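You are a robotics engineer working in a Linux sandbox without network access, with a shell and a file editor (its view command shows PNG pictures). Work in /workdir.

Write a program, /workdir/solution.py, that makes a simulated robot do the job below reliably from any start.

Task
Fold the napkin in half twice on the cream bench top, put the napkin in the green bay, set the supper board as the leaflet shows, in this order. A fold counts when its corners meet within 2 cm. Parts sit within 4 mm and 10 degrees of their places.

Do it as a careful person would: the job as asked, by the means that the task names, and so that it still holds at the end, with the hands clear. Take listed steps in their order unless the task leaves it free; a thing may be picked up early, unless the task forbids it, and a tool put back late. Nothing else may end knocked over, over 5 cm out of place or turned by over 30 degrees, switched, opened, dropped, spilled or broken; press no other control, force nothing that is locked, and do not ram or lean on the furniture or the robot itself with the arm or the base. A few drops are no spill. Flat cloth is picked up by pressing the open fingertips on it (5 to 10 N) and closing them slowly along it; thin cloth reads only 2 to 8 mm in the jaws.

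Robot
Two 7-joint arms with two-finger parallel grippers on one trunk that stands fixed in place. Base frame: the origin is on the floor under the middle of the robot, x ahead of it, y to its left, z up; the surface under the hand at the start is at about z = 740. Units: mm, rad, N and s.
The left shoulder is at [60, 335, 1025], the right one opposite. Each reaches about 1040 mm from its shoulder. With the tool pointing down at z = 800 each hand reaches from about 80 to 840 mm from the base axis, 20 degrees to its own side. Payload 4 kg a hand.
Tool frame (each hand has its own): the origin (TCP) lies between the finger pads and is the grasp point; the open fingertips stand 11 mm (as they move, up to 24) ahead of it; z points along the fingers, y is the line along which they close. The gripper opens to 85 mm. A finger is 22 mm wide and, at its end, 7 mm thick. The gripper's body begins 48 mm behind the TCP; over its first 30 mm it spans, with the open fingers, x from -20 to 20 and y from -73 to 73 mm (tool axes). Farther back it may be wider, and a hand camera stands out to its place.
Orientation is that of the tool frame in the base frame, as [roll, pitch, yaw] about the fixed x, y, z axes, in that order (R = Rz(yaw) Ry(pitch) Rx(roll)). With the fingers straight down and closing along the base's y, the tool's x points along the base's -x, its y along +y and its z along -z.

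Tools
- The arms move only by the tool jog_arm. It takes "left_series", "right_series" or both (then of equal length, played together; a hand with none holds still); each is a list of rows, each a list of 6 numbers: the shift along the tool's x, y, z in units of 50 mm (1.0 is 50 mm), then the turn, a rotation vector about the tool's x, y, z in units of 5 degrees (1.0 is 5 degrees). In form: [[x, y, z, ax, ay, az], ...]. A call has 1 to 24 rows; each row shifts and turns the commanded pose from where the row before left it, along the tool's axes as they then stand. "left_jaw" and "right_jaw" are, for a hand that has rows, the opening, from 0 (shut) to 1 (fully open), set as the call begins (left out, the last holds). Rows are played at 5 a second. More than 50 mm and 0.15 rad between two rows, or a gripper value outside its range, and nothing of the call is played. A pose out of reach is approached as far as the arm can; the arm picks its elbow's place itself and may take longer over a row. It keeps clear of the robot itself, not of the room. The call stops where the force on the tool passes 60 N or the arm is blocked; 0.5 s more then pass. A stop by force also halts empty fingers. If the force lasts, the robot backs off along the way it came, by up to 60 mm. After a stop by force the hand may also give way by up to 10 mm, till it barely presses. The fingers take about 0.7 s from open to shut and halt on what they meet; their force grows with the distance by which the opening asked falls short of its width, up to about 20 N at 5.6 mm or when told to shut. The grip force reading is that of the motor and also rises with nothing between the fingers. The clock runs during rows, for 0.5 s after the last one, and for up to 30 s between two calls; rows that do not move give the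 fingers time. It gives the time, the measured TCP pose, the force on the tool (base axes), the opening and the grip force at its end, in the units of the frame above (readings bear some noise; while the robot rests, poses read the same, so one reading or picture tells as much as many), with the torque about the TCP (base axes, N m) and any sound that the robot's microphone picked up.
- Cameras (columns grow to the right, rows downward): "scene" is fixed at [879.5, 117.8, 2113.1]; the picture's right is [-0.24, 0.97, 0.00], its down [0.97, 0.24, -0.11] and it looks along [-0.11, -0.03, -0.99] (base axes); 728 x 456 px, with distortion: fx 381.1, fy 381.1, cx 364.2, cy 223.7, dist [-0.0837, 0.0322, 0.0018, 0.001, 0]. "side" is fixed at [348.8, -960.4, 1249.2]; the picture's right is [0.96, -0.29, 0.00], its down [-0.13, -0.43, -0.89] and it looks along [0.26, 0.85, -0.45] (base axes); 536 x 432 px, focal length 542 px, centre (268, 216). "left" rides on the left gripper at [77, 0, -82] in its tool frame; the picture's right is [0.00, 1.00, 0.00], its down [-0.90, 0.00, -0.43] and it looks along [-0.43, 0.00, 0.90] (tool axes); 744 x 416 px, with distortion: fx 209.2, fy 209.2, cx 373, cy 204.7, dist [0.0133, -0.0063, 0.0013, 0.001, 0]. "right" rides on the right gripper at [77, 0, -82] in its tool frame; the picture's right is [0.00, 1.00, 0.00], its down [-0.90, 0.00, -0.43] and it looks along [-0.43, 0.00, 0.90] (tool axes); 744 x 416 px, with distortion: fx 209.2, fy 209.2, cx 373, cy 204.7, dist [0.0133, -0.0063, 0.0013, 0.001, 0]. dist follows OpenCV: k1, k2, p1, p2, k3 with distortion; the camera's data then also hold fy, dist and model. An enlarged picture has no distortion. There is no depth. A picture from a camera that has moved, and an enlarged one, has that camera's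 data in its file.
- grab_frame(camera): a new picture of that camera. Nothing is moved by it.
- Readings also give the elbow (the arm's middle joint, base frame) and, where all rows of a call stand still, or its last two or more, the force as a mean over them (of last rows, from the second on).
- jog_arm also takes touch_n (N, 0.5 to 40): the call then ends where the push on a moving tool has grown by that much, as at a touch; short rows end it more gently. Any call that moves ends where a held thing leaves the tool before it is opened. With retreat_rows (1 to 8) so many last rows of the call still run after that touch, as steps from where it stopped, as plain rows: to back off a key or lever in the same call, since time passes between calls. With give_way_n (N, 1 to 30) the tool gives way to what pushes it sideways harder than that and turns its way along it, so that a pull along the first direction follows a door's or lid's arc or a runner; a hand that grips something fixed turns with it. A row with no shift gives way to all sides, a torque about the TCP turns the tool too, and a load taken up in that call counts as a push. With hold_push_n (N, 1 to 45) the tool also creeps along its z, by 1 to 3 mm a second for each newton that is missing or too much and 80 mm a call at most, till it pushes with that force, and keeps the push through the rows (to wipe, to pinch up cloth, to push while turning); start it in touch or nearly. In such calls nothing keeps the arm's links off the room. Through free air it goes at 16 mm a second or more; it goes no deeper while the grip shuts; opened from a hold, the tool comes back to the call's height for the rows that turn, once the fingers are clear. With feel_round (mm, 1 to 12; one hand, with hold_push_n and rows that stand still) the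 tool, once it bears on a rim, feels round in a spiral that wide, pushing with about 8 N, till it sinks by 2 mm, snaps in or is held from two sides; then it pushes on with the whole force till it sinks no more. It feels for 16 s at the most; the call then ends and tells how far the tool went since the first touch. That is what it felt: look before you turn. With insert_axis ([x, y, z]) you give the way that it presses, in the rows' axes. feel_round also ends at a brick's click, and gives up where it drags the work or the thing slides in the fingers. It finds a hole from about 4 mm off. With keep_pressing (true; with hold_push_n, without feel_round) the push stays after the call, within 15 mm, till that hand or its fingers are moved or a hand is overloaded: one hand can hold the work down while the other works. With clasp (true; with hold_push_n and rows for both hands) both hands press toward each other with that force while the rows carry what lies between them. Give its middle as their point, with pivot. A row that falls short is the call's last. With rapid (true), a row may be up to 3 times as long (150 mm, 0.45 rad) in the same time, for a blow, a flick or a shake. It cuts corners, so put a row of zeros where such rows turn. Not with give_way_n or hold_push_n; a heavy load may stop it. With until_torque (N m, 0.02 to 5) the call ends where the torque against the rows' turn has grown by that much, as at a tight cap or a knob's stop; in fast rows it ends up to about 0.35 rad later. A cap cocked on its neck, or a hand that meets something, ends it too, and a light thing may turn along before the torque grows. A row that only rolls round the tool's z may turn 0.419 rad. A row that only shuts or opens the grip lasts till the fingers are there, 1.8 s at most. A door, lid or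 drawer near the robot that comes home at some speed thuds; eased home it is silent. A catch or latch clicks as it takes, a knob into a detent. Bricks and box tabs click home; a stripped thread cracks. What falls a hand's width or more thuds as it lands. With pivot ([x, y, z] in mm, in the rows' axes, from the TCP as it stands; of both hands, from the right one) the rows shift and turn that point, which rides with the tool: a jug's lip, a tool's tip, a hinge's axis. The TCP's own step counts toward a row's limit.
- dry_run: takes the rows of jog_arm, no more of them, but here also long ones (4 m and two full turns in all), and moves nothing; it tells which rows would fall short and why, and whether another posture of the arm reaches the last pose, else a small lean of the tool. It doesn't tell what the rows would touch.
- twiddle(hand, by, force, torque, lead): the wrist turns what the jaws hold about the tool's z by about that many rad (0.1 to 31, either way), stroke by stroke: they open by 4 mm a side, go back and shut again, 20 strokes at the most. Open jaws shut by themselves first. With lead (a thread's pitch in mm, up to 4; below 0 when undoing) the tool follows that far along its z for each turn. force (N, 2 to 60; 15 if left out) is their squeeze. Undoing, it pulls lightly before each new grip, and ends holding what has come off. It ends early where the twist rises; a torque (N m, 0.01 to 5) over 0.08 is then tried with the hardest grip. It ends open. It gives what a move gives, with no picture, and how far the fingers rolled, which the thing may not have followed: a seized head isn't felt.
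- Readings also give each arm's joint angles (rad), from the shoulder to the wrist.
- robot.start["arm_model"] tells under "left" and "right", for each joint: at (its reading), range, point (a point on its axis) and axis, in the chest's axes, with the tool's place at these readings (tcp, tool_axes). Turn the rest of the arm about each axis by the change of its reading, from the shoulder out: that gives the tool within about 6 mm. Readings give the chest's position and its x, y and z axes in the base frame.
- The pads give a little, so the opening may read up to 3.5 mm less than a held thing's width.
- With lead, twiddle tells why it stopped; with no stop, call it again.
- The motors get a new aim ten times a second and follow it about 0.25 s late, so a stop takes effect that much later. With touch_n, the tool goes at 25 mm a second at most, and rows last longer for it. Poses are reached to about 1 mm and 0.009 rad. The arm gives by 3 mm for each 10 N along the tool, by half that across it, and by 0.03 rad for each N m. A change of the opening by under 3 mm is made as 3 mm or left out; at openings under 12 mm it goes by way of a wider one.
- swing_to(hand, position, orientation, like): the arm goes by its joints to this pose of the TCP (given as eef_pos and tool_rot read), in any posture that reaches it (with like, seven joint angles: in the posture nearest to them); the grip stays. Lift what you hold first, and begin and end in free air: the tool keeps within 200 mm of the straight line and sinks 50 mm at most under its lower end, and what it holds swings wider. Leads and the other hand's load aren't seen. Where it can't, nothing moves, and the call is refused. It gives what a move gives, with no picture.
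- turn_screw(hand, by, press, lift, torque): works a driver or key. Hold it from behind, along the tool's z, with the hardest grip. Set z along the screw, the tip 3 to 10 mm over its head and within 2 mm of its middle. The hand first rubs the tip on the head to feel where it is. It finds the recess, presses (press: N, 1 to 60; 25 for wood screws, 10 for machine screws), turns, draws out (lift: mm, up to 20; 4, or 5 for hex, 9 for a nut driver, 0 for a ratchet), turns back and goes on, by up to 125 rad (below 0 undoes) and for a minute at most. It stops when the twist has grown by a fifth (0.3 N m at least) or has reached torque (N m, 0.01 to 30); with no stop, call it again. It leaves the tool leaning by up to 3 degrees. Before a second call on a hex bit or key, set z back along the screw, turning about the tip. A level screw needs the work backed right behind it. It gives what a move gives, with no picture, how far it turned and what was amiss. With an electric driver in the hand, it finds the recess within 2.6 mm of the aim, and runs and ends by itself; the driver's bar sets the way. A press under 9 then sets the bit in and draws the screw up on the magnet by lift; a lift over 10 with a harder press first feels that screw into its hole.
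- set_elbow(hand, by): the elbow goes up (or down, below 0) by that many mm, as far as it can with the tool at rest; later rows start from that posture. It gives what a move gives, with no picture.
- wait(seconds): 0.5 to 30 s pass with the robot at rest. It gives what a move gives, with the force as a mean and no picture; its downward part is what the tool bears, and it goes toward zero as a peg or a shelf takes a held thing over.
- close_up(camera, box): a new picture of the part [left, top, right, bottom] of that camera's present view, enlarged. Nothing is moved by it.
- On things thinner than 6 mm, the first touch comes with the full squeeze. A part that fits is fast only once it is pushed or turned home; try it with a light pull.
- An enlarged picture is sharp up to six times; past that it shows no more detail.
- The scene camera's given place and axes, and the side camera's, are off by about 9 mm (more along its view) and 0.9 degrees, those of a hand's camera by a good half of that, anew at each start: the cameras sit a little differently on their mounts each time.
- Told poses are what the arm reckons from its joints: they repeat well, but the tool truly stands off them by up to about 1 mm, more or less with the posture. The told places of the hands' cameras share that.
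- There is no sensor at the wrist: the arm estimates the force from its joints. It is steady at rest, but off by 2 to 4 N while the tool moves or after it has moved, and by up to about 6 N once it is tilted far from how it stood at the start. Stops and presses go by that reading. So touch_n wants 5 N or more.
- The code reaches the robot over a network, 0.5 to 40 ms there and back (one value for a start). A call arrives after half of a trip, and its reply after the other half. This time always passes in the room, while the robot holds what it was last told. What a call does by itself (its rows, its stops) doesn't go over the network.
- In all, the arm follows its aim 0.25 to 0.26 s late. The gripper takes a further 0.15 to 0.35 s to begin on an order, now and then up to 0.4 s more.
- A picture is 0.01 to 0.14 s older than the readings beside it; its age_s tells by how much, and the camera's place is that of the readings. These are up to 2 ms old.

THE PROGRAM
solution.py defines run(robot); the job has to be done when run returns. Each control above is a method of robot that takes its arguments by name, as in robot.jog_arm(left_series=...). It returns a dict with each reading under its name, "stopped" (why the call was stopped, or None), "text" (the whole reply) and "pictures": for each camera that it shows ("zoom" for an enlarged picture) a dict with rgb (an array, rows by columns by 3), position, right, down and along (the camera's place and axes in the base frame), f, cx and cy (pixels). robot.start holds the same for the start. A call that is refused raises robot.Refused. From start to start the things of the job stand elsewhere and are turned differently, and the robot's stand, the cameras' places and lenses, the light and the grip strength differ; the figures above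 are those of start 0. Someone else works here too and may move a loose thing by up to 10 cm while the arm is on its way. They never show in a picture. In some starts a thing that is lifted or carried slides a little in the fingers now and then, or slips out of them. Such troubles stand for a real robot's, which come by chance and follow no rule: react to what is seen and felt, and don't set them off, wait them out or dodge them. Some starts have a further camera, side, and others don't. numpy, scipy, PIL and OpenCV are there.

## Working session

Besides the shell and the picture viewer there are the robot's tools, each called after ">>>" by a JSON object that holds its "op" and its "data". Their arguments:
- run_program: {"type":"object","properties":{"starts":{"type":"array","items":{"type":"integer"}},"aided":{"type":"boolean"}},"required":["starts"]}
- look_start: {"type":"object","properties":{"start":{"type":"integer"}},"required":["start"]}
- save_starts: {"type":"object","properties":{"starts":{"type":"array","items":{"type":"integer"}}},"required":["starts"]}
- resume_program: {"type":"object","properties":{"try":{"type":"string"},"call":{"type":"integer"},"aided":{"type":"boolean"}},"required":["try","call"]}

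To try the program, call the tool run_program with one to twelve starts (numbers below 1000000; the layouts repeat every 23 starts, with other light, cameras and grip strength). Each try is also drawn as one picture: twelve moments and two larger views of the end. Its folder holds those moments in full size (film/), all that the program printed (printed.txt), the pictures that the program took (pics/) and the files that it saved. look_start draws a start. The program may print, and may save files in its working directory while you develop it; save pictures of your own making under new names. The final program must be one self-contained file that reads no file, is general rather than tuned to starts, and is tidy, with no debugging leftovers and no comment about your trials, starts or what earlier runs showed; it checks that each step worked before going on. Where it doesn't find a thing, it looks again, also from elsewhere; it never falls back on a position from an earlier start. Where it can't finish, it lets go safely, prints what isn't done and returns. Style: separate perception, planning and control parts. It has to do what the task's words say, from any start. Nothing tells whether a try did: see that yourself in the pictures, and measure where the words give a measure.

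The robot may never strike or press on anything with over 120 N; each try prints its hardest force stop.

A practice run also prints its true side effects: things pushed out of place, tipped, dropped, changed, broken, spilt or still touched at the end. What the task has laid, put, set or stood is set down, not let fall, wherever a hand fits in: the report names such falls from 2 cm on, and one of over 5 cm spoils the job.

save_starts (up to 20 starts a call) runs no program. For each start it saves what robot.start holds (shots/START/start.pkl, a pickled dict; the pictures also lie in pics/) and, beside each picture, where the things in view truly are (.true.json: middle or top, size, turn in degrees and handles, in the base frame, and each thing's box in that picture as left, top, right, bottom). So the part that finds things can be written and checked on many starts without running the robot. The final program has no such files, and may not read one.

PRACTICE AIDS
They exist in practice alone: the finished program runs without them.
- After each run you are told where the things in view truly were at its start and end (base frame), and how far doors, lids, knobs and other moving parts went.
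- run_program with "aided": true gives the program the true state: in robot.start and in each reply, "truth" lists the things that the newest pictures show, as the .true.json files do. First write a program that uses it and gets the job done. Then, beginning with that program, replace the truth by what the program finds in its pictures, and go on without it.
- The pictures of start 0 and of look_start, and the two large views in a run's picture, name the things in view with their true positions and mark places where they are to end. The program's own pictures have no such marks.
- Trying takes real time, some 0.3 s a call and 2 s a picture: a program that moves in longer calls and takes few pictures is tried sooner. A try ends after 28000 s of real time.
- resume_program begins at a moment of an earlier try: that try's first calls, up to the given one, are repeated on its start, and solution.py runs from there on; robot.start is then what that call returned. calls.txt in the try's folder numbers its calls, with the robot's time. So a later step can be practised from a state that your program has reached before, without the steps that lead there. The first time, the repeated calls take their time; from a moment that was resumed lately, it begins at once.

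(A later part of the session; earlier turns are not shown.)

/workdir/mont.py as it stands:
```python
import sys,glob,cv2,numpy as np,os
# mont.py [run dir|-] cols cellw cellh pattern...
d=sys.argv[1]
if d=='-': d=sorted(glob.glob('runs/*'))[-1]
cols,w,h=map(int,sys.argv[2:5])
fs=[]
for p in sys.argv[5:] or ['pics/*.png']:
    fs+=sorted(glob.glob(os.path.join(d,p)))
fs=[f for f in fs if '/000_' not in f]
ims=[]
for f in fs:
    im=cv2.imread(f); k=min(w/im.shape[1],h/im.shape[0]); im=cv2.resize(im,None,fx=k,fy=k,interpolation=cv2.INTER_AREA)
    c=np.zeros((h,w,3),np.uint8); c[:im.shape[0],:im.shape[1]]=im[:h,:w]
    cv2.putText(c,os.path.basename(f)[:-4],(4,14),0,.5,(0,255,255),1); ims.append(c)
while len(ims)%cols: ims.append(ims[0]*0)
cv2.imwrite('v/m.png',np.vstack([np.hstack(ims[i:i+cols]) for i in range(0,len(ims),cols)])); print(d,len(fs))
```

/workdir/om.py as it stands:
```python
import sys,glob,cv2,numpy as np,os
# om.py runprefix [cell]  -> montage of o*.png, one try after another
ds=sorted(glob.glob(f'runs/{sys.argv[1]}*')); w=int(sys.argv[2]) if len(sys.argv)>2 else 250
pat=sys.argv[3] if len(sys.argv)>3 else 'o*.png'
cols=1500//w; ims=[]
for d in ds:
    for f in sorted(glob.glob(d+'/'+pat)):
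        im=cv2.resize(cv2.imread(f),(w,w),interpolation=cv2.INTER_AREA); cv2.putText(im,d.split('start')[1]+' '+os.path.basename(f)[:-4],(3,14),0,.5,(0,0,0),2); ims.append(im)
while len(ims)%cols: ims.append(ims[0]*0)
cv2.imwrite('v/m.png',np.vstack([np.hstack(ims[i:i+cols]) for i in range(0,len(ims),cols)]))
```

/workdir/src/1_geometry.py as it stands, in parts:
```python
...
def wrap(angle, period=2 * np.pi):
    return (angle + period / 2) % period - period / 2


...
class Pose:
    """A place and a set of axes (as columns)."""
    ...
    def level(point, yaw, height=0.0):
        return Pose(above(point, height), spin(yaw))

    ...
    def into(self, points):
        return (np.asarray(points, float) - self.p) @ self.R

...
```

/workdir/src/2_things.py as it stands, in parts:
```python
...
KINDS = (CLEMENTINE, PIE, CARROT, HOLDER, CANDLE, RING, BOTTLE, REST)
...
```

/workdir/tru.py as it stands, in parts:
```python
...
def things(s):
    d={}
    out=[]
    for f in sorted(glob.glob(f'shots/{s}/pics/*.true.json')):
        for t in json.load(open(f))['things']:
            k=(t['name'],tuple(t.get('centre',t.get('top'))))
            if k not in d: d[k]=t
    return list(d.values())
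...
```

```bash
cd /workdir && ls runs/013_start0 runs/040_start18 runs/041_start18 runs/045_start18; cat runs/045_start18/log.txt | head -40; python3 om.py 013 200; grep -n "def run" -A48 runs/045_start18/solution.py | tail -60
```

```text
runs/013_start0:
calls.txt
film
film.png
o00.json
o00.png
o01.json
o01.png
o02.json
o02.png
o03.json
o03.png
o04.json
o04.png
o05.json
o05.png
o06.json
o06.png
o07.json
o07.png
pics
printed.txt
solution.py

runs/040_start18:
calls.txt
film
film.png
log.txt
o00.png
o01.png
o02.png
pics
printed.txt
s00pinched.png
s01.png
s02.png
s03.png
s04pinched.png
s05.png
s06.png
s07.png
solution.py

runs/041_start18:
calls.txt
film
film.png
log.txt
o00.png
o01.png
o02.png
pics
printed.txt
s00pinched.png
s01.png
s02.png
s03.png
solution.py

runs/045_start18:
calls.txt
film
film.png
log.txt
o00.png
pics
printed.txt
s00shoved.png
s01pinched.png
s02.png
s03.png
s04.png
solution.py
start [[-35, 276, 2], [-39, 271, 1], [-40, 283, 1], [-37, 287, 6]] {'10': 6, '20': 9, '21': 12, '30': 12, '31': 17, '32': 7}
shoved [[-106, 338, 2], [-100, 335, 1], [-112, 333, 1], [-117, 335, 6]] {'10': 7, '20': 8, '21': 12, '30': 12, '31': 18, '32': 7}
  pinch left 4.0 lean 0
pinched [[-102, 326, 1], [-96, 323, 2], [-110, 327, 1], [-115, 320, 2]] {'10': 7, '20': 8, '21': 15, '30': 14, '31': 19, '32': 9}
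on [[-91, 154, 1], [-85, 149, 1], [-98, 155, 1], [-103, 148, 3]] {'10': 8, '20': 7, '21': 14, '30': 14, '31': 18, '32': 9}
on [[-88, 55, 26], [-77, 48, 28], [-89, 58, 24], [-99, 52, 27]] {'10': 13, '20': 4, '21': 16, '30': 11, '31': 22, '32': 12}
on [[-60, 18, 14], [-51, 7, 13], [-58, 21, 13], [-72, 17, 15]] {'10': 14, '20': 4, '21': 16, '30': 12, '31': 23, '32': 15}
bay [[-54, 23, 14], [-46, 13, 14], [-51, 25, 13], [-65, 26, 16]] {'10': 13, '20': 4, '21': 13, '30': 12, '31': 23, '32': 14}
1432:def run(robot):
1433-    rig = Rig(Spy(robot)); rig.look('scene'); bench = true_bench()
1434-    hand = 'left'; arm = rig.arms[hand]; W = lambda x, y, a=0, z=0: bench @ Pose(np.array([x, y, z * 1.]), spin(np.radians(a)))
1435-    rig.rest('right')
1436-    C = corners(bench, 'start'); c = centre(); S = Pose.level(c, bearing(c - C.mean(0)))
1437-    G = W(-110, 230, -90); shove(rig, hand, S, G, 60)
1438-    shot(rig, hand, 'shoved'); C = corners(bench, 'shoved'); c = centre(); S = Pose.level(c, bearing(c - C.mean(0)))
1439-    inset = 52; p = S.out([110 - inset, 0, 0]); R = tool_axes(S.yaw)
1440-    if not pinch(rig, hand, p, R, 78, 10, lower=10): return
1441-    shot(rig, hand, 'pinched'); corners(bench, 'pinched'); R = spin(-S.yaw) @ R
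1442-    def go(fs):
1443-        rig.move(hand, *[leaned(arm, f.p, f.R @ R) for f in fs], step=14); rig.pause([hand], 1)
1444-        scene(rig, fs[-1].p, ''); corners(bench, 'on')
1445-    k = (110 - inset) / 2 ** .5 + 3
1446-    go([W(-110, 100, -90, 45), W(-110, 20, -90, 50)])
1447-    go([W(-112, -40, -95, 45), W(-128, -85, -115, 36)])
1448-    go([W(-110 - k, -70 - k, -138, 22)])
1449-    rig.touch(hand, rig.pose(hand).raised(-20), 20)
1450-    hold = dict(hold_push_n=4, insert_axis=rig.downward(hand))
1451-    rig.pause([hand], 4, opening=72, **hold); rig.move(hand, rig.pose(hand).raised(70), step=14)
1452-    look(rig, hand, bench, 'bay'); corners(bench, 'bay')
```

View /workdir/v/m.png

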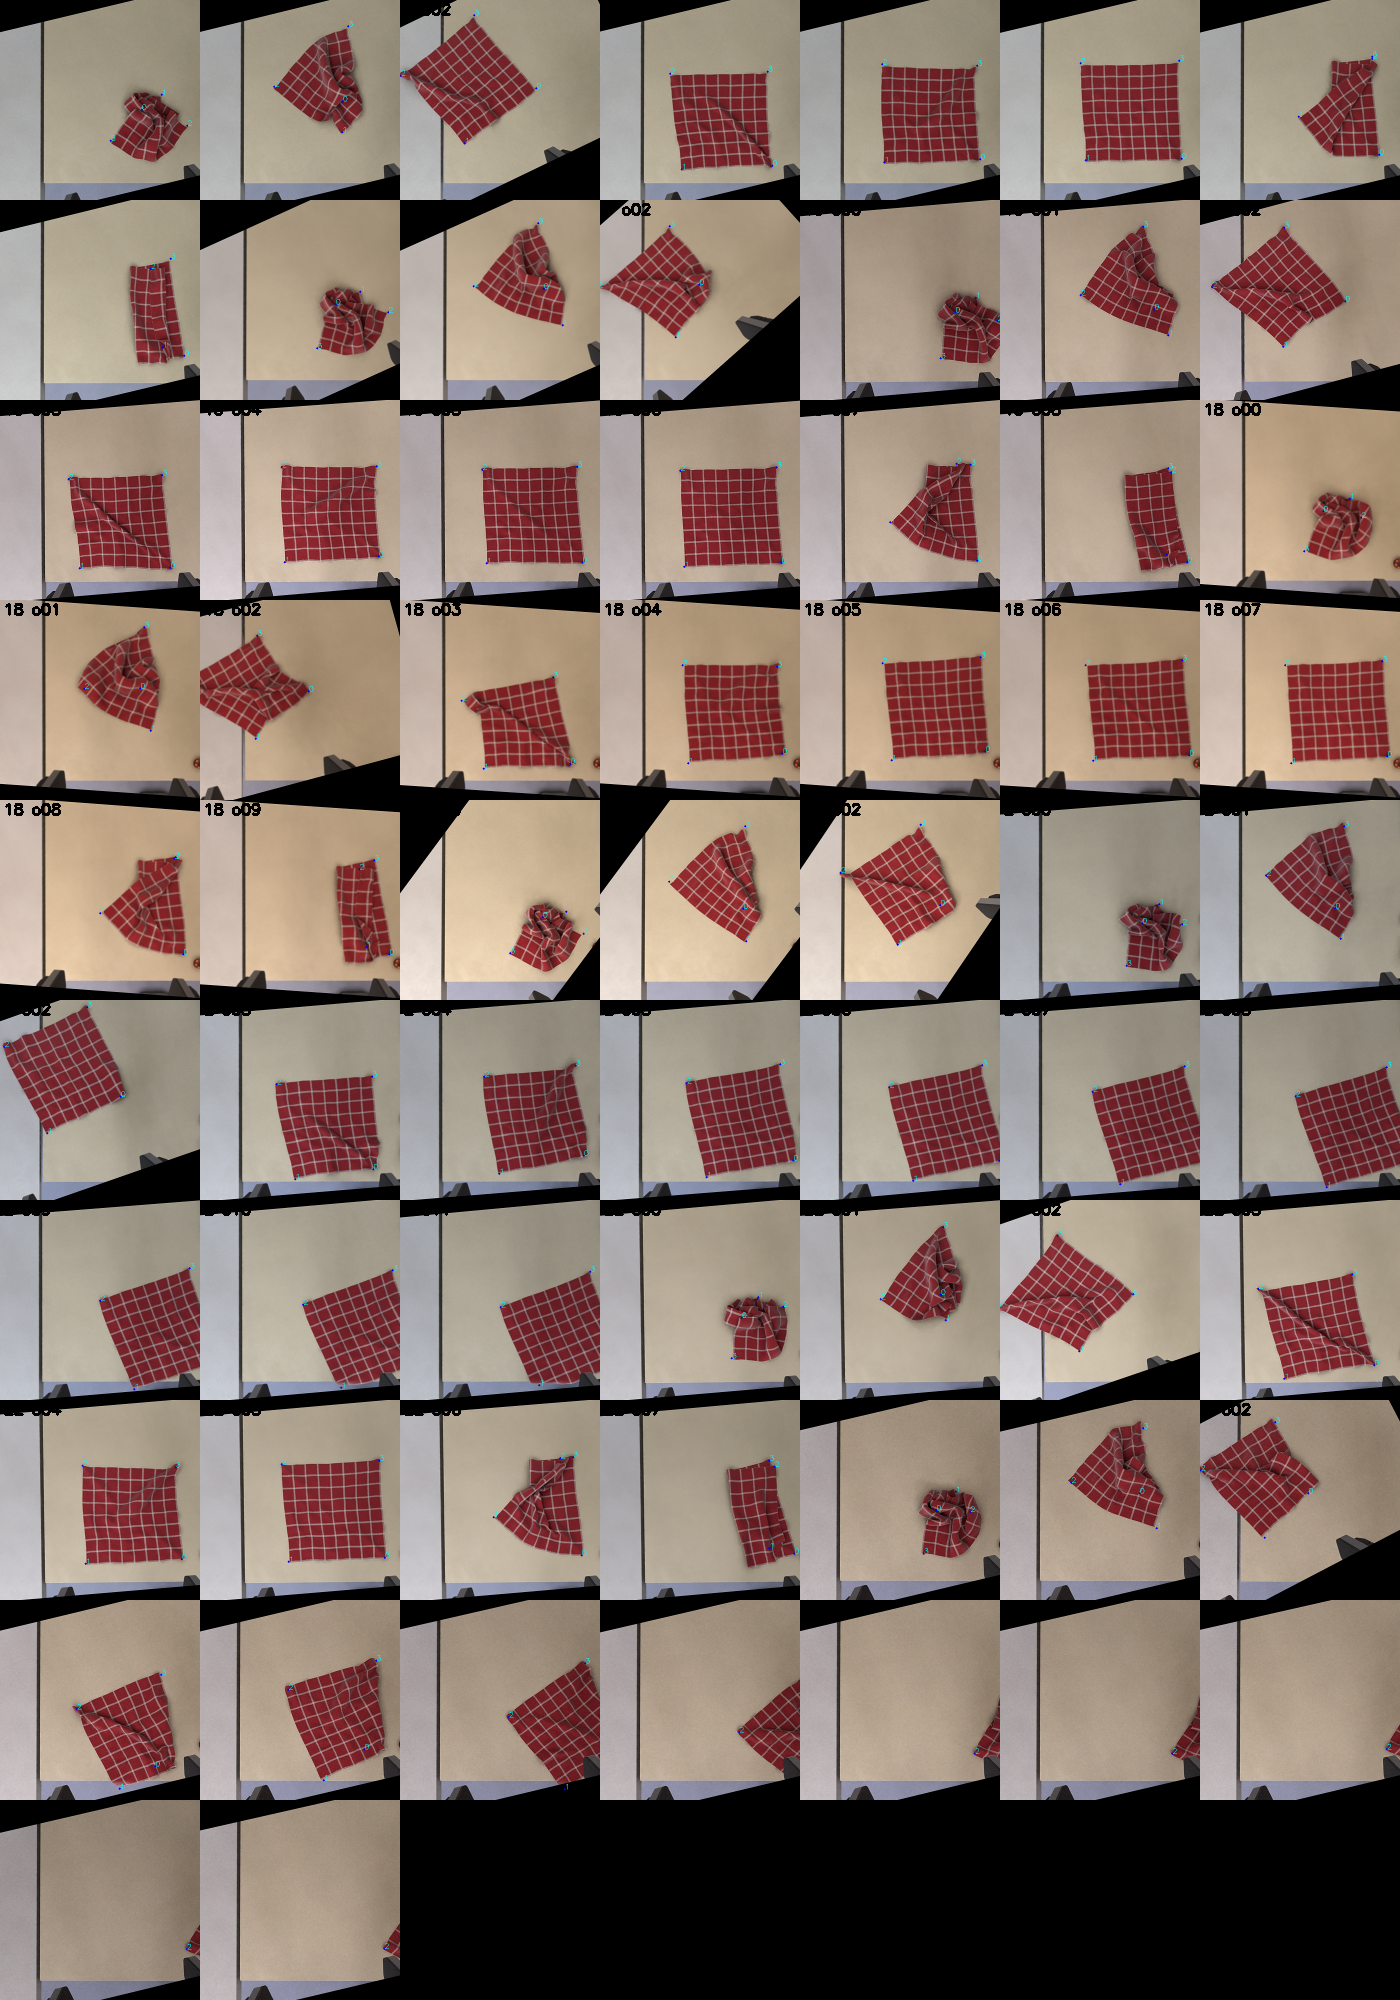

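```bash
cd /workdir && cat runs/046_start18/log.txt; cat runs/041_start18/log.txt; cat runs/040_start18/log.txt; tail -12 runs/046_start18/calls.txt | cut -c1-300; grep -n "def run" -A30 runs/041_start18/solution.py | tail -32;  python3 mont.py 046_start18 2 700 392 's*.png'
```

```text
start [[-118, 199, 1], [-158, 509, 1], [-154, 515, 1], [-116, 202, 8]] {'21': 7, '30': 8}
start 22.4 1.3 [[77, -158, 1], [76, 154, 1], [80, 160, 1], [79, -156, 8]]
press 71.2 7.8 [[77, -158, 1], [76, 154, 1], [80, 160, 1], [79, -156, 8]]
45 46.0 10.2 [[88, -146, 1], [86, 141, 1], [92, 147, 1], [92, -142, 7]]
25 23.2 11.0 [[98, -131, 1], [95, 128, 1], [101, 133, 1], [101, -127, 7]]
15 14.0 9.2 [[101, -125, 1], [100, 119, 1], [107, 124, 1], [104, -121, 7]]
8 11.2 10.1 [[103, -122, 1], [101, 118, 1], [108, 123, 1], [106, -119, 7]]
up 10.8 5.7 [[103, -119, 1], [101, 118, 1], [108, 123, 1], [105, -115, 7]]
press 71.6 7.6 [[103, -119, 1], [102, 119, 1], [109, 123, 1], [105, -115, 6]]
8 8.4 10.9 [[81, -127, 1], [82, 123, 1], [88, 129, 1], [83, -122, 5]]
up 7.2 7.8 [[81, -127, 1], [81, 123, 1], [87, 129, 1], [83, -122, 5]]
lift 6.4 -2.3 [[76, -120, 1], [79, 118, 1], [86, 119, 1], [78, -116, 7]]
lift 6.4 -3.7 [[77, -65, 1], [87, 61, 1], [94, 62, 1], [81, -61, 2]]
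shut 2.4 -3.8 [[77, -65, 1], [86, 60, 1], [93, 60, 1], [81, -61, 2]]
8.4
start [[-118, 199, 1], [-158, 509, 1], [-154, 515, 1], [-116, 202, 8]] {'21': 7, '30': 8}
shoved [[-193, 161, 1], [2, 403, 1], [10, 405, 1], [-189, 161, 8]] {'21': 8, '30': 8}
[-153.1  331.6    0. ] -39.031667802483085
shoved [[12, 221, 1], [-193, 457, 1], [-193, 464, 1], [13, 226, 7]] {'21': 7, '30': 8}
[-149.2  290.9    0. ] 40.92818610569235
  pinch left 3.2 lean 3
  pinch right 2.8 lean 23
  at [4, 10] [3.2, 2.8]
    [[-85, 337, 36], [-89, 339, 32], [-89, 340, 34], [-70, 333, 49]] {'10': 6, '20': 5, '21': 2, '30': 20, '31': 26, '32': 25}
  at [1, 1] [3.2, 2.8]
    [[0, 229, 41], [-3, 227, 36], [-1, 227, 38], [14, 224, 55]] {'10': 6, '20': 4, '21': 3, '30': 20, '31': 26, '32': 23}
  at [1, 1] [3.2, 2.8]
    [[-35, 276, 2], [-39, 272, 1], [-40, 283, 1], [-37, 287, 5]] {'10': 6, '20': 9, '21': 11, '30': 12, '31': 16, '32': 6}
  laid [[-35.0, 276.0, 2.0], [-39.0, 272.0, 1.0], [-40.0, 283.0, 1.0], [-37.0, 287.0, 5.0]]
f2 [[-35, 276, 2], [-39, 271, 1], [-40, 283, 1], [-37, 287, 6]] {'10': 6, '20': 9, '21': 12, '30': 12, '31': 17, '32': 7}
  pinch left 2.4 lean 0
  pinch right 4.8 lean 36
  at [1, 8] [2.0, 2.0]
  at [0, 1] [2.0, 2.0]
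  at [1, 1] [2.0, 2.0]
  laid [[-118.0, 199.0, 1.0], [-158.0, 509.0, 1.0], [-154.0, 515.0, 1.0], [-118.0, 202.0, 8.0]]
  pinch left 2.8 lean 6
  pinch right 6.8 lean 26
  at [1, 12] [2.8, 2.8]
  at [1, 1] [2.8, 2.8]
  at [1, 1] [2.8, 2.8]
  laid [[-159.0, 361.0, 8.0], [-158.0, 378.0, 9.0], [-131.0, 370.0, 1.0], [-141.0, 358.0, 6.0]]
151 238.8 s jog_arm
152 238.8 s close_up
153 238.9 s close_up
154 240.4 s jog_arm
155 240.4 s close_up
156 240.4 s close_up
157 241.9 s jog_arm
158 241.9 s close_up
159 242.0 s close_up
160 243.7 s jog_arm
161 243.8 s close_up
162 243.8 s close_up
1423:def run(robot):
1424-    rig = Rig(Spy(robot)); rig.look('scene'); bench = true_bench()
1425-    weak, strong = 'right', 'left'; W = lambda x, y, a=0: bench @ Pose(np.array([x, y, 0.]), spin(np.radians(a)))
1426-    C = corners(bench, 'start'); S = strip_frame(C, centre())
1427-    for goal in (W(-150, 330, -45), W(-150, 290, 45)):
1428-        shove(rig, strong, S, goal)
1429-        look(rig, strong, bench, 'shoved'); C = corners(bench, 'shoved'); S = strip_frame(C, centre()); DBG((bench.inverse() @ S).p, np.degrees(S.yaw))
1430-    if not ridge(rig, bench, weak, S.out([-52, 0, 0]), S.out([60, 0, 0]), 156, S.out([0, 40, 0]), 0, 1, 70, 10, .4, .05): return
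1431-    look(rig, strong, bench, 'f2'); corners(bench, 'f2')Traceback (most recent call last):
  File "/workdir/mont.py", line 16, in <module>
    cv2.imwrite('v/m.png',np.vstack([np.hstack(ims[i:i+cols]) for i in range(0,len(ims),cols)])); print(d,len(fs))
                          ~~~~~~~~~^^^^^^^^^^^^^^^^^^^^^^^^^^^^^^^^^^^^^^^^^^^^^^^^^^^^^^^^^^^^
    return _nx.concatenate(arrs, 0, dtype=dtype, casting=casting)
           ~~~~~~~~~~~~~~~^^^^^^^^^^^^^^^^^^^^^^^^^^^^^^^^^^^^^^^
ValueError: need at least one array to concatenate
```

View /workdir/v/m.png

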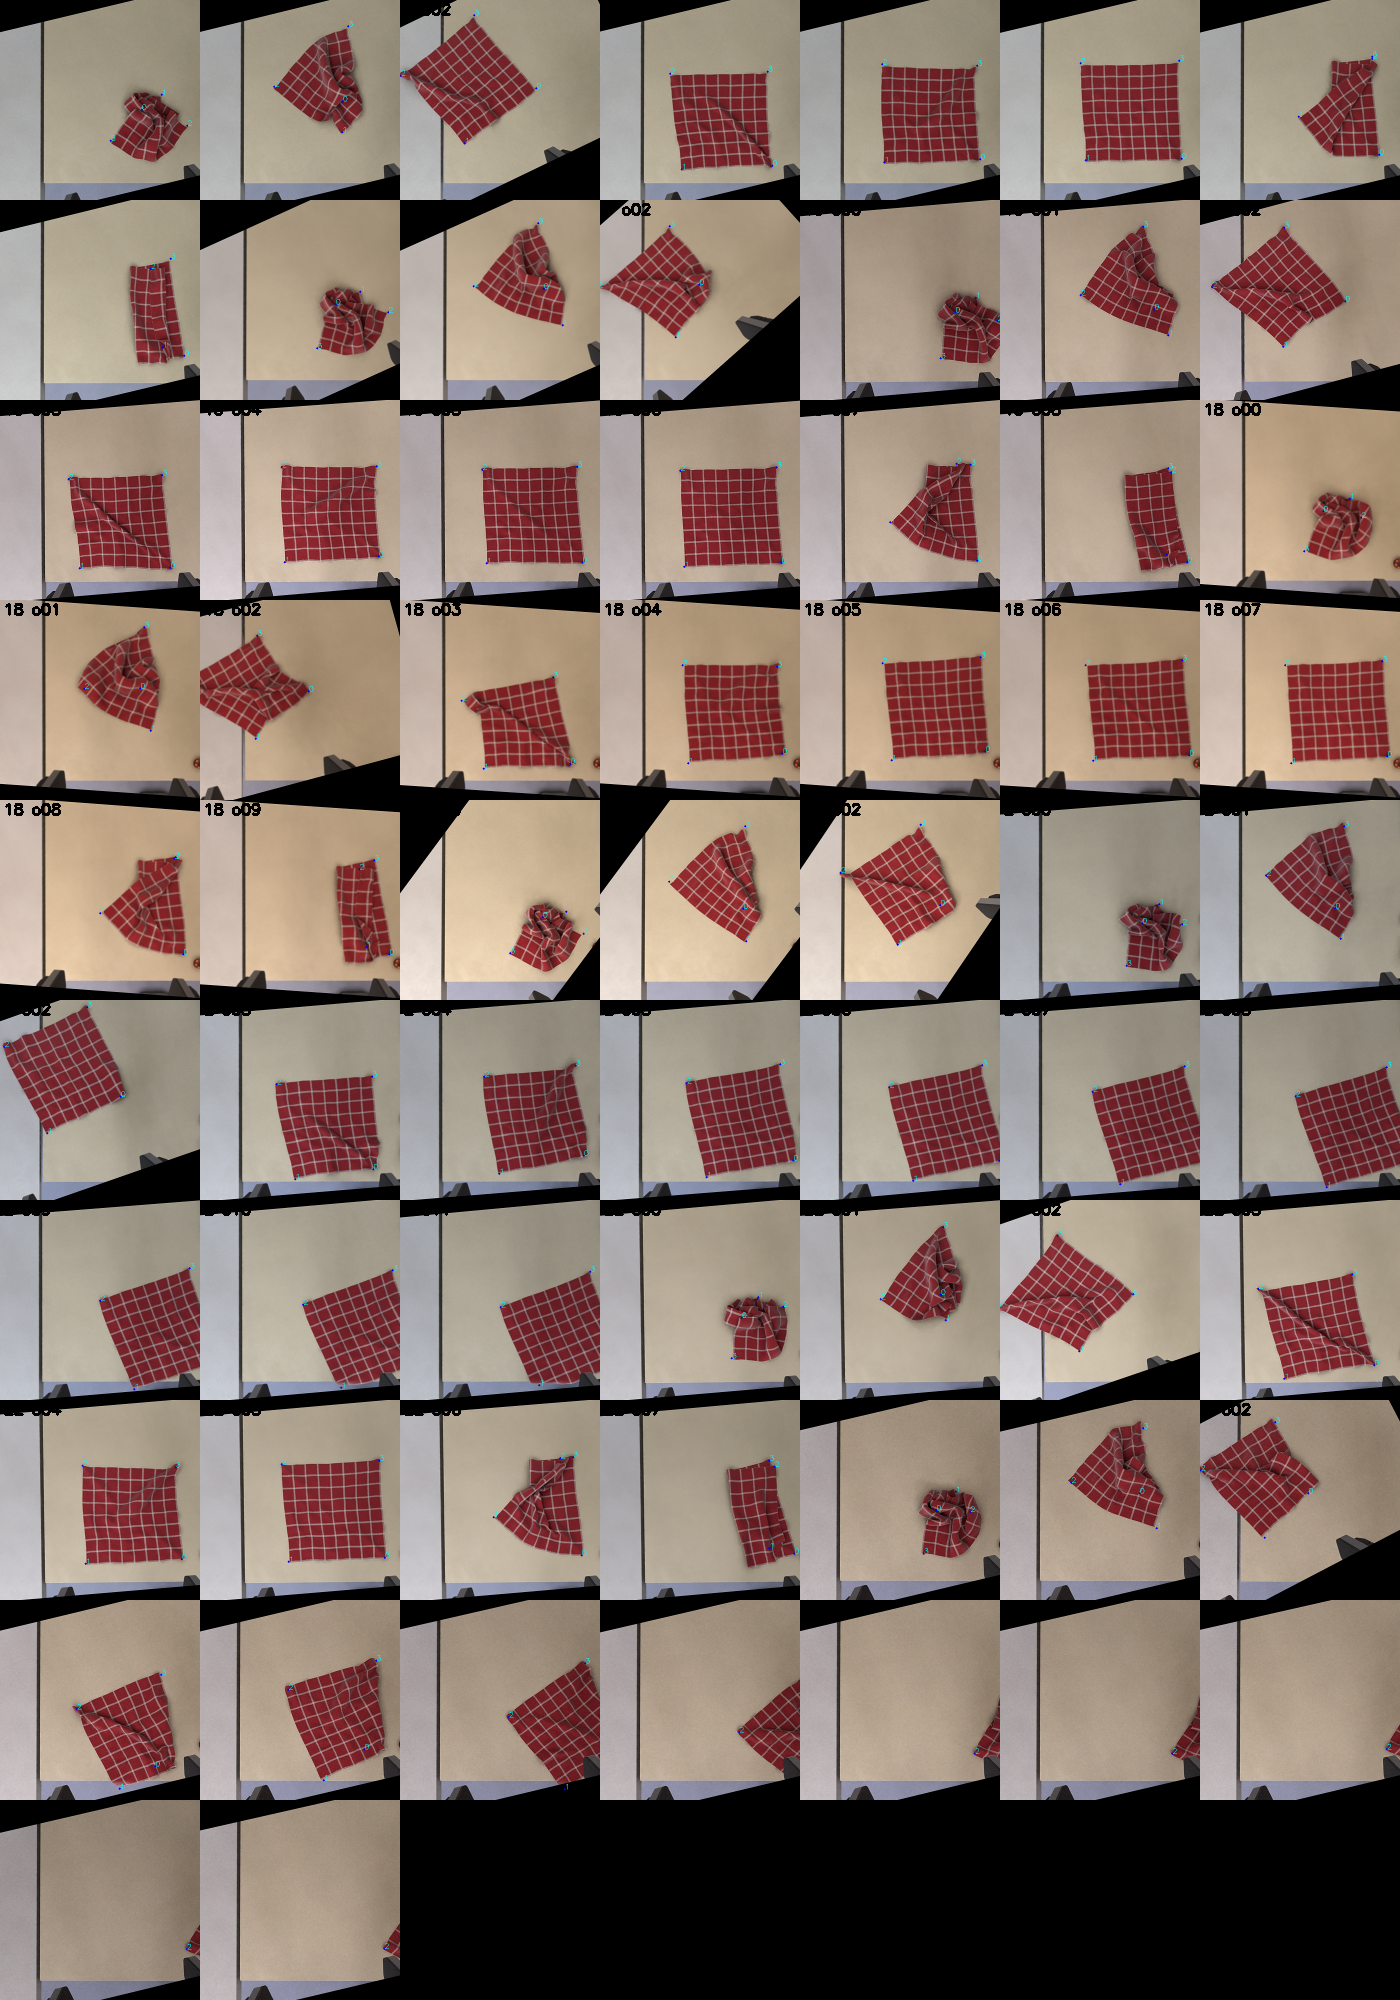

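```bash
cd /workdir && cat dev_load.py tru.py t21.py mont.py; cat > t22.py <<'E'
from dev_load import *
from tru import things
for s in range(23):
    T=things(s); T=T if isinstance(T,list) else list(T.values())
    b=[t for t in T if t['name']=='cream bench top'][0]; B=Pose.level(b['top'],np.radians(b['yaw']+90))
    bay=[t for t in T if t['name']=='green bay']
    P=[(t['name'][:8],B.into(np.array(t['centre'],float))[:2].round().astype(int).tolist()) for t in T if 'centre' in t and t['name'] in [k.name for k in KINDS]]
    P.sort(key=lambda p:-p[1][1])
    print(s, bay and (B.into(np.array(bay[0]['top'],float))[:2].round(), round(wrap(np.radians(bay[0]['yaw'])-B.yaw)*57.3)), P[:3], 'maxx', max(p[1][0] for p in P if p[1][1]>-350))
E
python3 t22.py
```

```text
import glob, json, pickle, cv2, numpy as np
src=''.join(open(f).read() for f in sorted(glob.glob('/workdir/src/[1-9]*.py')))
exec(compile(src,'all','exec'))
np.set_printoptions(precision=2,suppress=True,linewidth=200)
def pic(path):
    j=json.load(open(path.replace('.png','.json'))); j['rgb']=cv2.imread(path)[:,:,::-1].copy(); return j
def undist(p):
    if 'dist' not in p: return p
    K=np.array([[p['f'],0,p['cx']],[0,p.get('fy',p['f']),p['cy']],[0,0,1]]); q=dict(p); q['rgb']=cv2.undistort(p['rgb'],K,np.array(p['dist'],float)); q.pop('dist'); return q
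import json,glob,pickle,sys
def things(s):
    d={}
    out=[]
    for f in sorted(glob.glob(f'shots/{s}/pics/*.true.json')):
        for t in json.load(open(f))['things']:
            k=(t['name'],tuple(t.get('centre',t.get('top'))))
            if k not in d: d[k]=t
    return list(d.values())
if __name__=='__main__':
  for s in range(30):
    st=pickle.load(open(f'shots/{s}/start.pkl','rb'))
    T=things(s)
    print(s,list(st['pictures']),st['left_eef_pos'],st['right_eef_pos'],st['chest position'],[round(x) for x in st['pictures']['scene']['position']])
    print('   ','; '.join(f"{t['name']} {[int(x) for x in t.get('centre',t.get('top'))]}"+(f" y{int(t['yaw'])}" if t['name'] in('supper board','carrot','cream bench top') else '')+(f" open{t['lies_open']}" if t['name']=='napkin' else '')  for t in sorted(T,key=lambda t:t['name'])))
from dev_load import *
import sys
from tru import things
def DBG(*a): print(*a)
import dev_load; dev_load.DBG=DBG
for s in map(int,sys.argv[1:]):
    st=pickle.load(open(f'shots/{s}/start.pkl','rb')); T=things(s); g=lambda n:[t for t in T if t['name']==n]
    b=g('cream bench top')[0]; bench=Pose.level(b['top'],np.radians(b['yaw']+90))
    bd=g('supper board')[0]; board=Pose.level(bd['centre'],np.radians(bd['yaw']))
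    parts=[Part(k,Pose.level(t['centre'],np.radians(t.get('yaw',0)))) for k in {s.kind for s in LEAFLET} for t in g(k.name)]
    room=Room(Surroundings(bench,board,parts))
    v=View(undist(st['pictures']['scene']),np.zeros(6),(0,0))
    try: c=Cloth(v,bench,620)
    except Failure: print(s,'unseen'); continue
    n=g('napkin')[0]; C=np.array(n['own_corners']); sh=flat(np.array(n['centre'])-c.middle); c.middle=c.middle+sh; c.outline=c.outline+sh
    arms={h:Arm(st['arm_model'][h],np.array(st['chest position'])) for h in HANDS}
    arm=min(arms.values(),key=lambda a:norm(a.shoulder-c.middle))
    print(s,round(c.share,2),end=' '); plan_pull(arm,room,c,Tip(C[3],bearing(C[3]-c.middle),1.57,.7),400)
import sys,glob,cv2,numpy as np,os
# mont.py [run dir|-] cols cellw cellh pattern...
d=sys.argv[1]
if d=='-': d=sorted(glob.glob('runs/*'))[-1]
cols,w,h=map(int,sys.argv[2:5])
fs=[]
for p in sys.argv[5:] or ['pics/*.png']:
    fs+=sorted(glob.glob(os.path.join(d,p)))
fs=[f for f in fs if '/000_' not in f]
ims=[]
for f in fs:
    im=cv2.imread(f); k=min(w/im.shape[1],h/im.shape[0]); im=cv2.resize(im,None,fx=k,fy=k,interpolation=cv2.INTER_AREA)
    c=np.zeros((h,w,3),np.uint8); c[:im.shape[0],:im.shape[1]]=im[:h,:w]
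    cv2.putText(c,os.path.basename(f)[:-4],(4,14),0,.5,(0,255,255),1); ims.append(c)
while len(ims)%cols: ims.append(ims[0]*0)
cv2.imwrite('v/m.png',np.vstack([np.hstack(ims[i:i+cols]) for i in range(0,len(ims),cols)])); print(d,len(fs))
0 (array([-110.,  -70.]), -90) [('candle r', [-261, 67]), ('candle h', [-284, -27]), ('clementi', [-270, -115])] maxx -261
1 (array([-110.,  -70.]), -90) [('candle r', [-308, -4]), ('candle h', [-267, -76]), ('clementi', [-285, -161])] maxx -267
2 (array([-110.,  -70.]), -90) [('candle r', [-152, 82]), ('clementi', [-264, 74]), ('candle h', [-295, -88])] maxx -152
3 (array([-110.,  -70.]), -90) [('candle h', [-275, 102]), ('candle r', [-260, 7]), ('clementi', [-298, -165])] maxx -260
4 (array([-110.,  -70.]), -90) [('candle r', [-164, 92]), ('mince pi', [-265, 88]), ('candle h', [-294, -101])] maxx -164
5 (array([-110.,  -71.]), -90) [('candle r', [-286, 50]), ('candle h', [-289, -64]), ('clementi', [-291, -134])] maxx -244
6 (array([-110.,  -70.]), -90) [('candle h', [-265, 91]), ('candle r', [-291, -111]), ('clementi', [-281, -197])] maxx -246
7 (array([-110.,  -70.]), -90) [('candle r', [-270, 35]), ('candle h', [-316, -29]), ('clementi', [-282, -123])] maxx -270
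8 (array([-110.,  -70.]), -90) [('candle h', [-283, 32]), ('candle r', [-312, -61]), ('candle', [-245, -97])] maxx -245
9 (array([-110.,  -70.]), -90) [('candle r', [-235, 85]), ('candle h', [-296, -63]), ('clementi', [-272, -147])] maxx -235
10 (array([ -78., -282.]), 93) [('candle r', [-306, 36]), ('candle h', [-278, -45]), ('clementi', [-265, -143])] maxx -254
11 (array([-110.,  -70.]), -90) [('candle r', [-280, -8]), ('candle h', [-258, -87]), ('clementi', [-296, -164])] maxx -258
12 (array([-110.,  -70.]), -90) [('candle r', [-303, 19]), ('candle h', [-298, -68]), ('clementi', [-274, -222])] maxx -274
13 (array([-110.,  -70.]), -90) [('candle r', [-324, 51]), ('candle h', [-314, -86]), ('clementi', [-272, -170])] maxx -266
14 (array([-110.,  -70.]), -90) [('candle r', [-321, 65]), ('candle h', [-286, -61]), ('clementi', [-280, -214])] maxx -280
15 (array([-101., -249.]), 85) [('candle r', [-278, 102]), ('candle h', [-259, -43]), ('candle', [-329, -159])] maxx -259
16 (array([-110.,  -70.]), -90) [('candle r', [-263, 53]), ('candle h', [-268, -25]), ('clementi', [-285, -121])] maxx -263
17 (array([-110.,  -70.]), -90) [('clementi', [-268, 59]), ('candle h', [-275, -33]), ('candle r', [-298, -176])] maxx -268
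18 (array([-110.,  -70.]), -90) [('candle r', [-295, 110]), ('candle h', [-295, -83]), ('clementi', [-287, -163])] maxx -287
19 (array([-110.,  -69.]), -90) [('candle r', [-238, 102]), ('candle h', [-281, -42]), ('clementi', [-275, -168])] maxx -238
20 (array([-110.,  -69.]), -90) [('candle h', [-266, -62]), ('candle r', [-325, -104]), ('clementi', [-303, -188])] maxx -266
21 (array([-110.,  -70.]), -90) [('candle r', [-294, -6]), ('candle h', [-293, -82]), ('clementi', [-300, -174])] maxx 47
22 (array([-110.,  -70.]), -90) [('candle r', [-263, 88]), ('candle h', [-294, -12]), ('mince pi', [-285, -200])] maxx -263
```

```bash
cd /workdir && cat > t22.py <<'E'
from dev_load import *
from tru import things
for s in (2,4,9,19,21,10,15,25,27):
    T=things(s)
    b=[t for t in T if t['name']=='cream bench top'][0]; B=Pose.level(b['top'],np.radians(b['yaw']+90))
    print(s,[(t['name'],B.into(np.array(t.get('centre',t.get('top')),float)).round().astype(int).tolist(),round(wrap(np.radians(t.get('yaw',0))-B.yaw)*57.3)) for t in T if t['name'] in ('candle','candle ring','candle rest','napkin','supper board') or 'leaf' in t['name']])
print([t for t in T if 'leaf' in t['name']][0])
E
python3 t22.py; python3 -c "
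import cv2,numpy as np
a=[cv2.imread(f'shots/{s}/pics/000_scene.png') for s in (2,4)]
cv2.imwrite('v/m.png',np.hstack(a))"
```

```text
2 [('napkin', [-187, 258, 15], 0), ('candle', [-246, -521, 26], 140), ('candle ring', [-152, 82, 4], -69), ('candle rest', [-285, -420, 8], -90), ('supper board', [-110, -170, 13], -90)]
4 [('napkin', [-181, 306, 13], 0), ('candle', [-328, -224, 26], -45), ('candle ring', [-164, 92, 4], -100), ('candle rest', [-285, -420, 8], -90), ('supper board', [-110, -170, 13], -90)]
9 [('napkin', [-148, 263, 17], 0), ('candle', [3, -472, 26], 44), ('candle ring', [-235, 85, 4], 100), ('candle rest', [-285, -420, 8], -90), ('supper board', [-110, -170, 13], -90)]
19 [('napkin', [-185, 267, 15], 45), ('candle', [69, -465, 26], -54), ('candle ring', [-238, 102, 4], 48), ('candle rest', [-285, -419, 8], -90)]
21 [('napkin', [-145, 207, 14], 0), ('candle', [47, -321, 26], 113), ('candle ring', [-294, -6, 4], 44), ('candle rest', [-285, -420, 8], -90)]
10 [('napkin', [-166, 209, 15], 0), ('candle', [-1, -485, 26], 6), ('candle ring', [-306, 36, 4], 114), ('candle rest', [-285, -420, 8], -90)]
15 [('napkin', [-162, 250, 15], 0), ('candle', [-329, -159, 26], -147), ('candle ring', [-278, 102, 4], -71), ('candle rest', [-285, -420, 8], -90), ('supper board', [-92, -149, 13], 85)]
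25 [('napkin', [-187, 258, 15], 0), ('candle', [-246, -521, 26], 140), ('candle ring', [-152, 82, 4], -69), ('candle rest', [-285, -420, 8], -90), ('supper board', [-110, -170, 13], -90)]
27 [('napkin', [-181, 306, 13], 0), ('candle', [-328, -224, 26], -45), ('candle ring', [-164, 92, 4], -100), ('candle rest', [-285, -420, 8], -90), ('supper board', [-110, -170, 13], -90)]Traceback (most recent call last):
  File "/workdir/t22.py", line 7, in <module>
    print([t for t in T if 'leaf' in t['name']][0])
          ~~~~~~~~~~~~~~~~~~~~~~~~~~~~~~~~~~~~~^^^
IndexError: list index out of range
```

View /workdir/v/m.png

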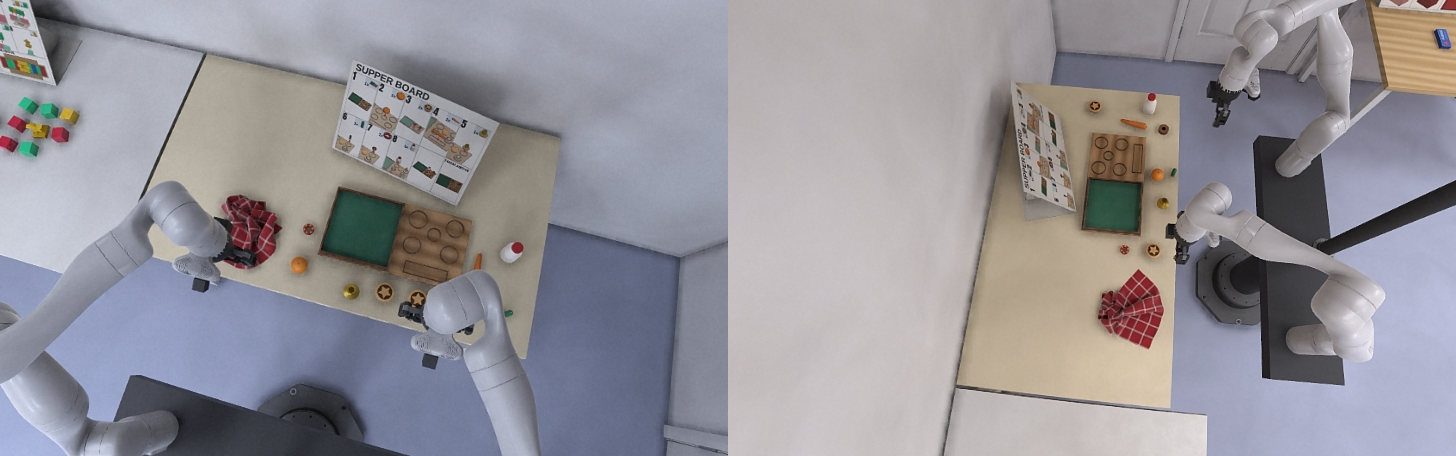

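```bash
cd /workdir && python3 - <<'E'
from tru import things
for s in (0,2):
    for t in things(s):
        if t['name'] not in ('mince pie','carrot','candle','clementine','milk bottle','candle holder'): print({k:v for k,v in t.items() if k not in ('box',)})
    print()
    break
E
```

```text
{'name': 'napkin', 'centre': [689.0, 391.0, 754.0], 'corners': [[620.0, 516.0, 741.0], [560.0, 374.0, 747.0], [667.0, 270.0, 744.0], [774.0, 428.0, 754.0]], 'top_z': 787.0, 'own_corners': [[719.0, 417.0, 740.0], [767.0, 352.0, 741.0], [667.0, 270.0, 744.0], [620.0, 516.0, 741.0]], 'lies_open': 0.35}
{'name': 'cream bench top', 'top': [840.0, 130.0, 740.0], 'size': [1190.0, 690.0], 'yaw': -90.0}
{'name': 'green bay', 'top': [730.0, 60.0, 752.0], 'size': [194.0, 194.0], 'yaw': -90.0}
{'name': 'candle ring', 'centre': [579.0, 197.0, 744.0], 'size': [32.0, 32.0, 9.0], 'yaw': -71.0, 'tilt': 0, 'foot_top_z': [740.0, 749.0]}
{'name': 'candle rest', 'centre': [555.0, -290.0, 748.0], 'size': [40.0, 40.0, 16.0], 'yaw': -90.0, 'tilt': 0, 'foot_top_z': [740.0, 756.0]}
{'name': 'supper board', 'centre': [730.0, -40.0, 753.0], 'size': [410.0, 216.0, 26.0], 'yaw': -90.0, 'tilt': 0, 'foot_top_z': [740.0, 766.0]}
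```

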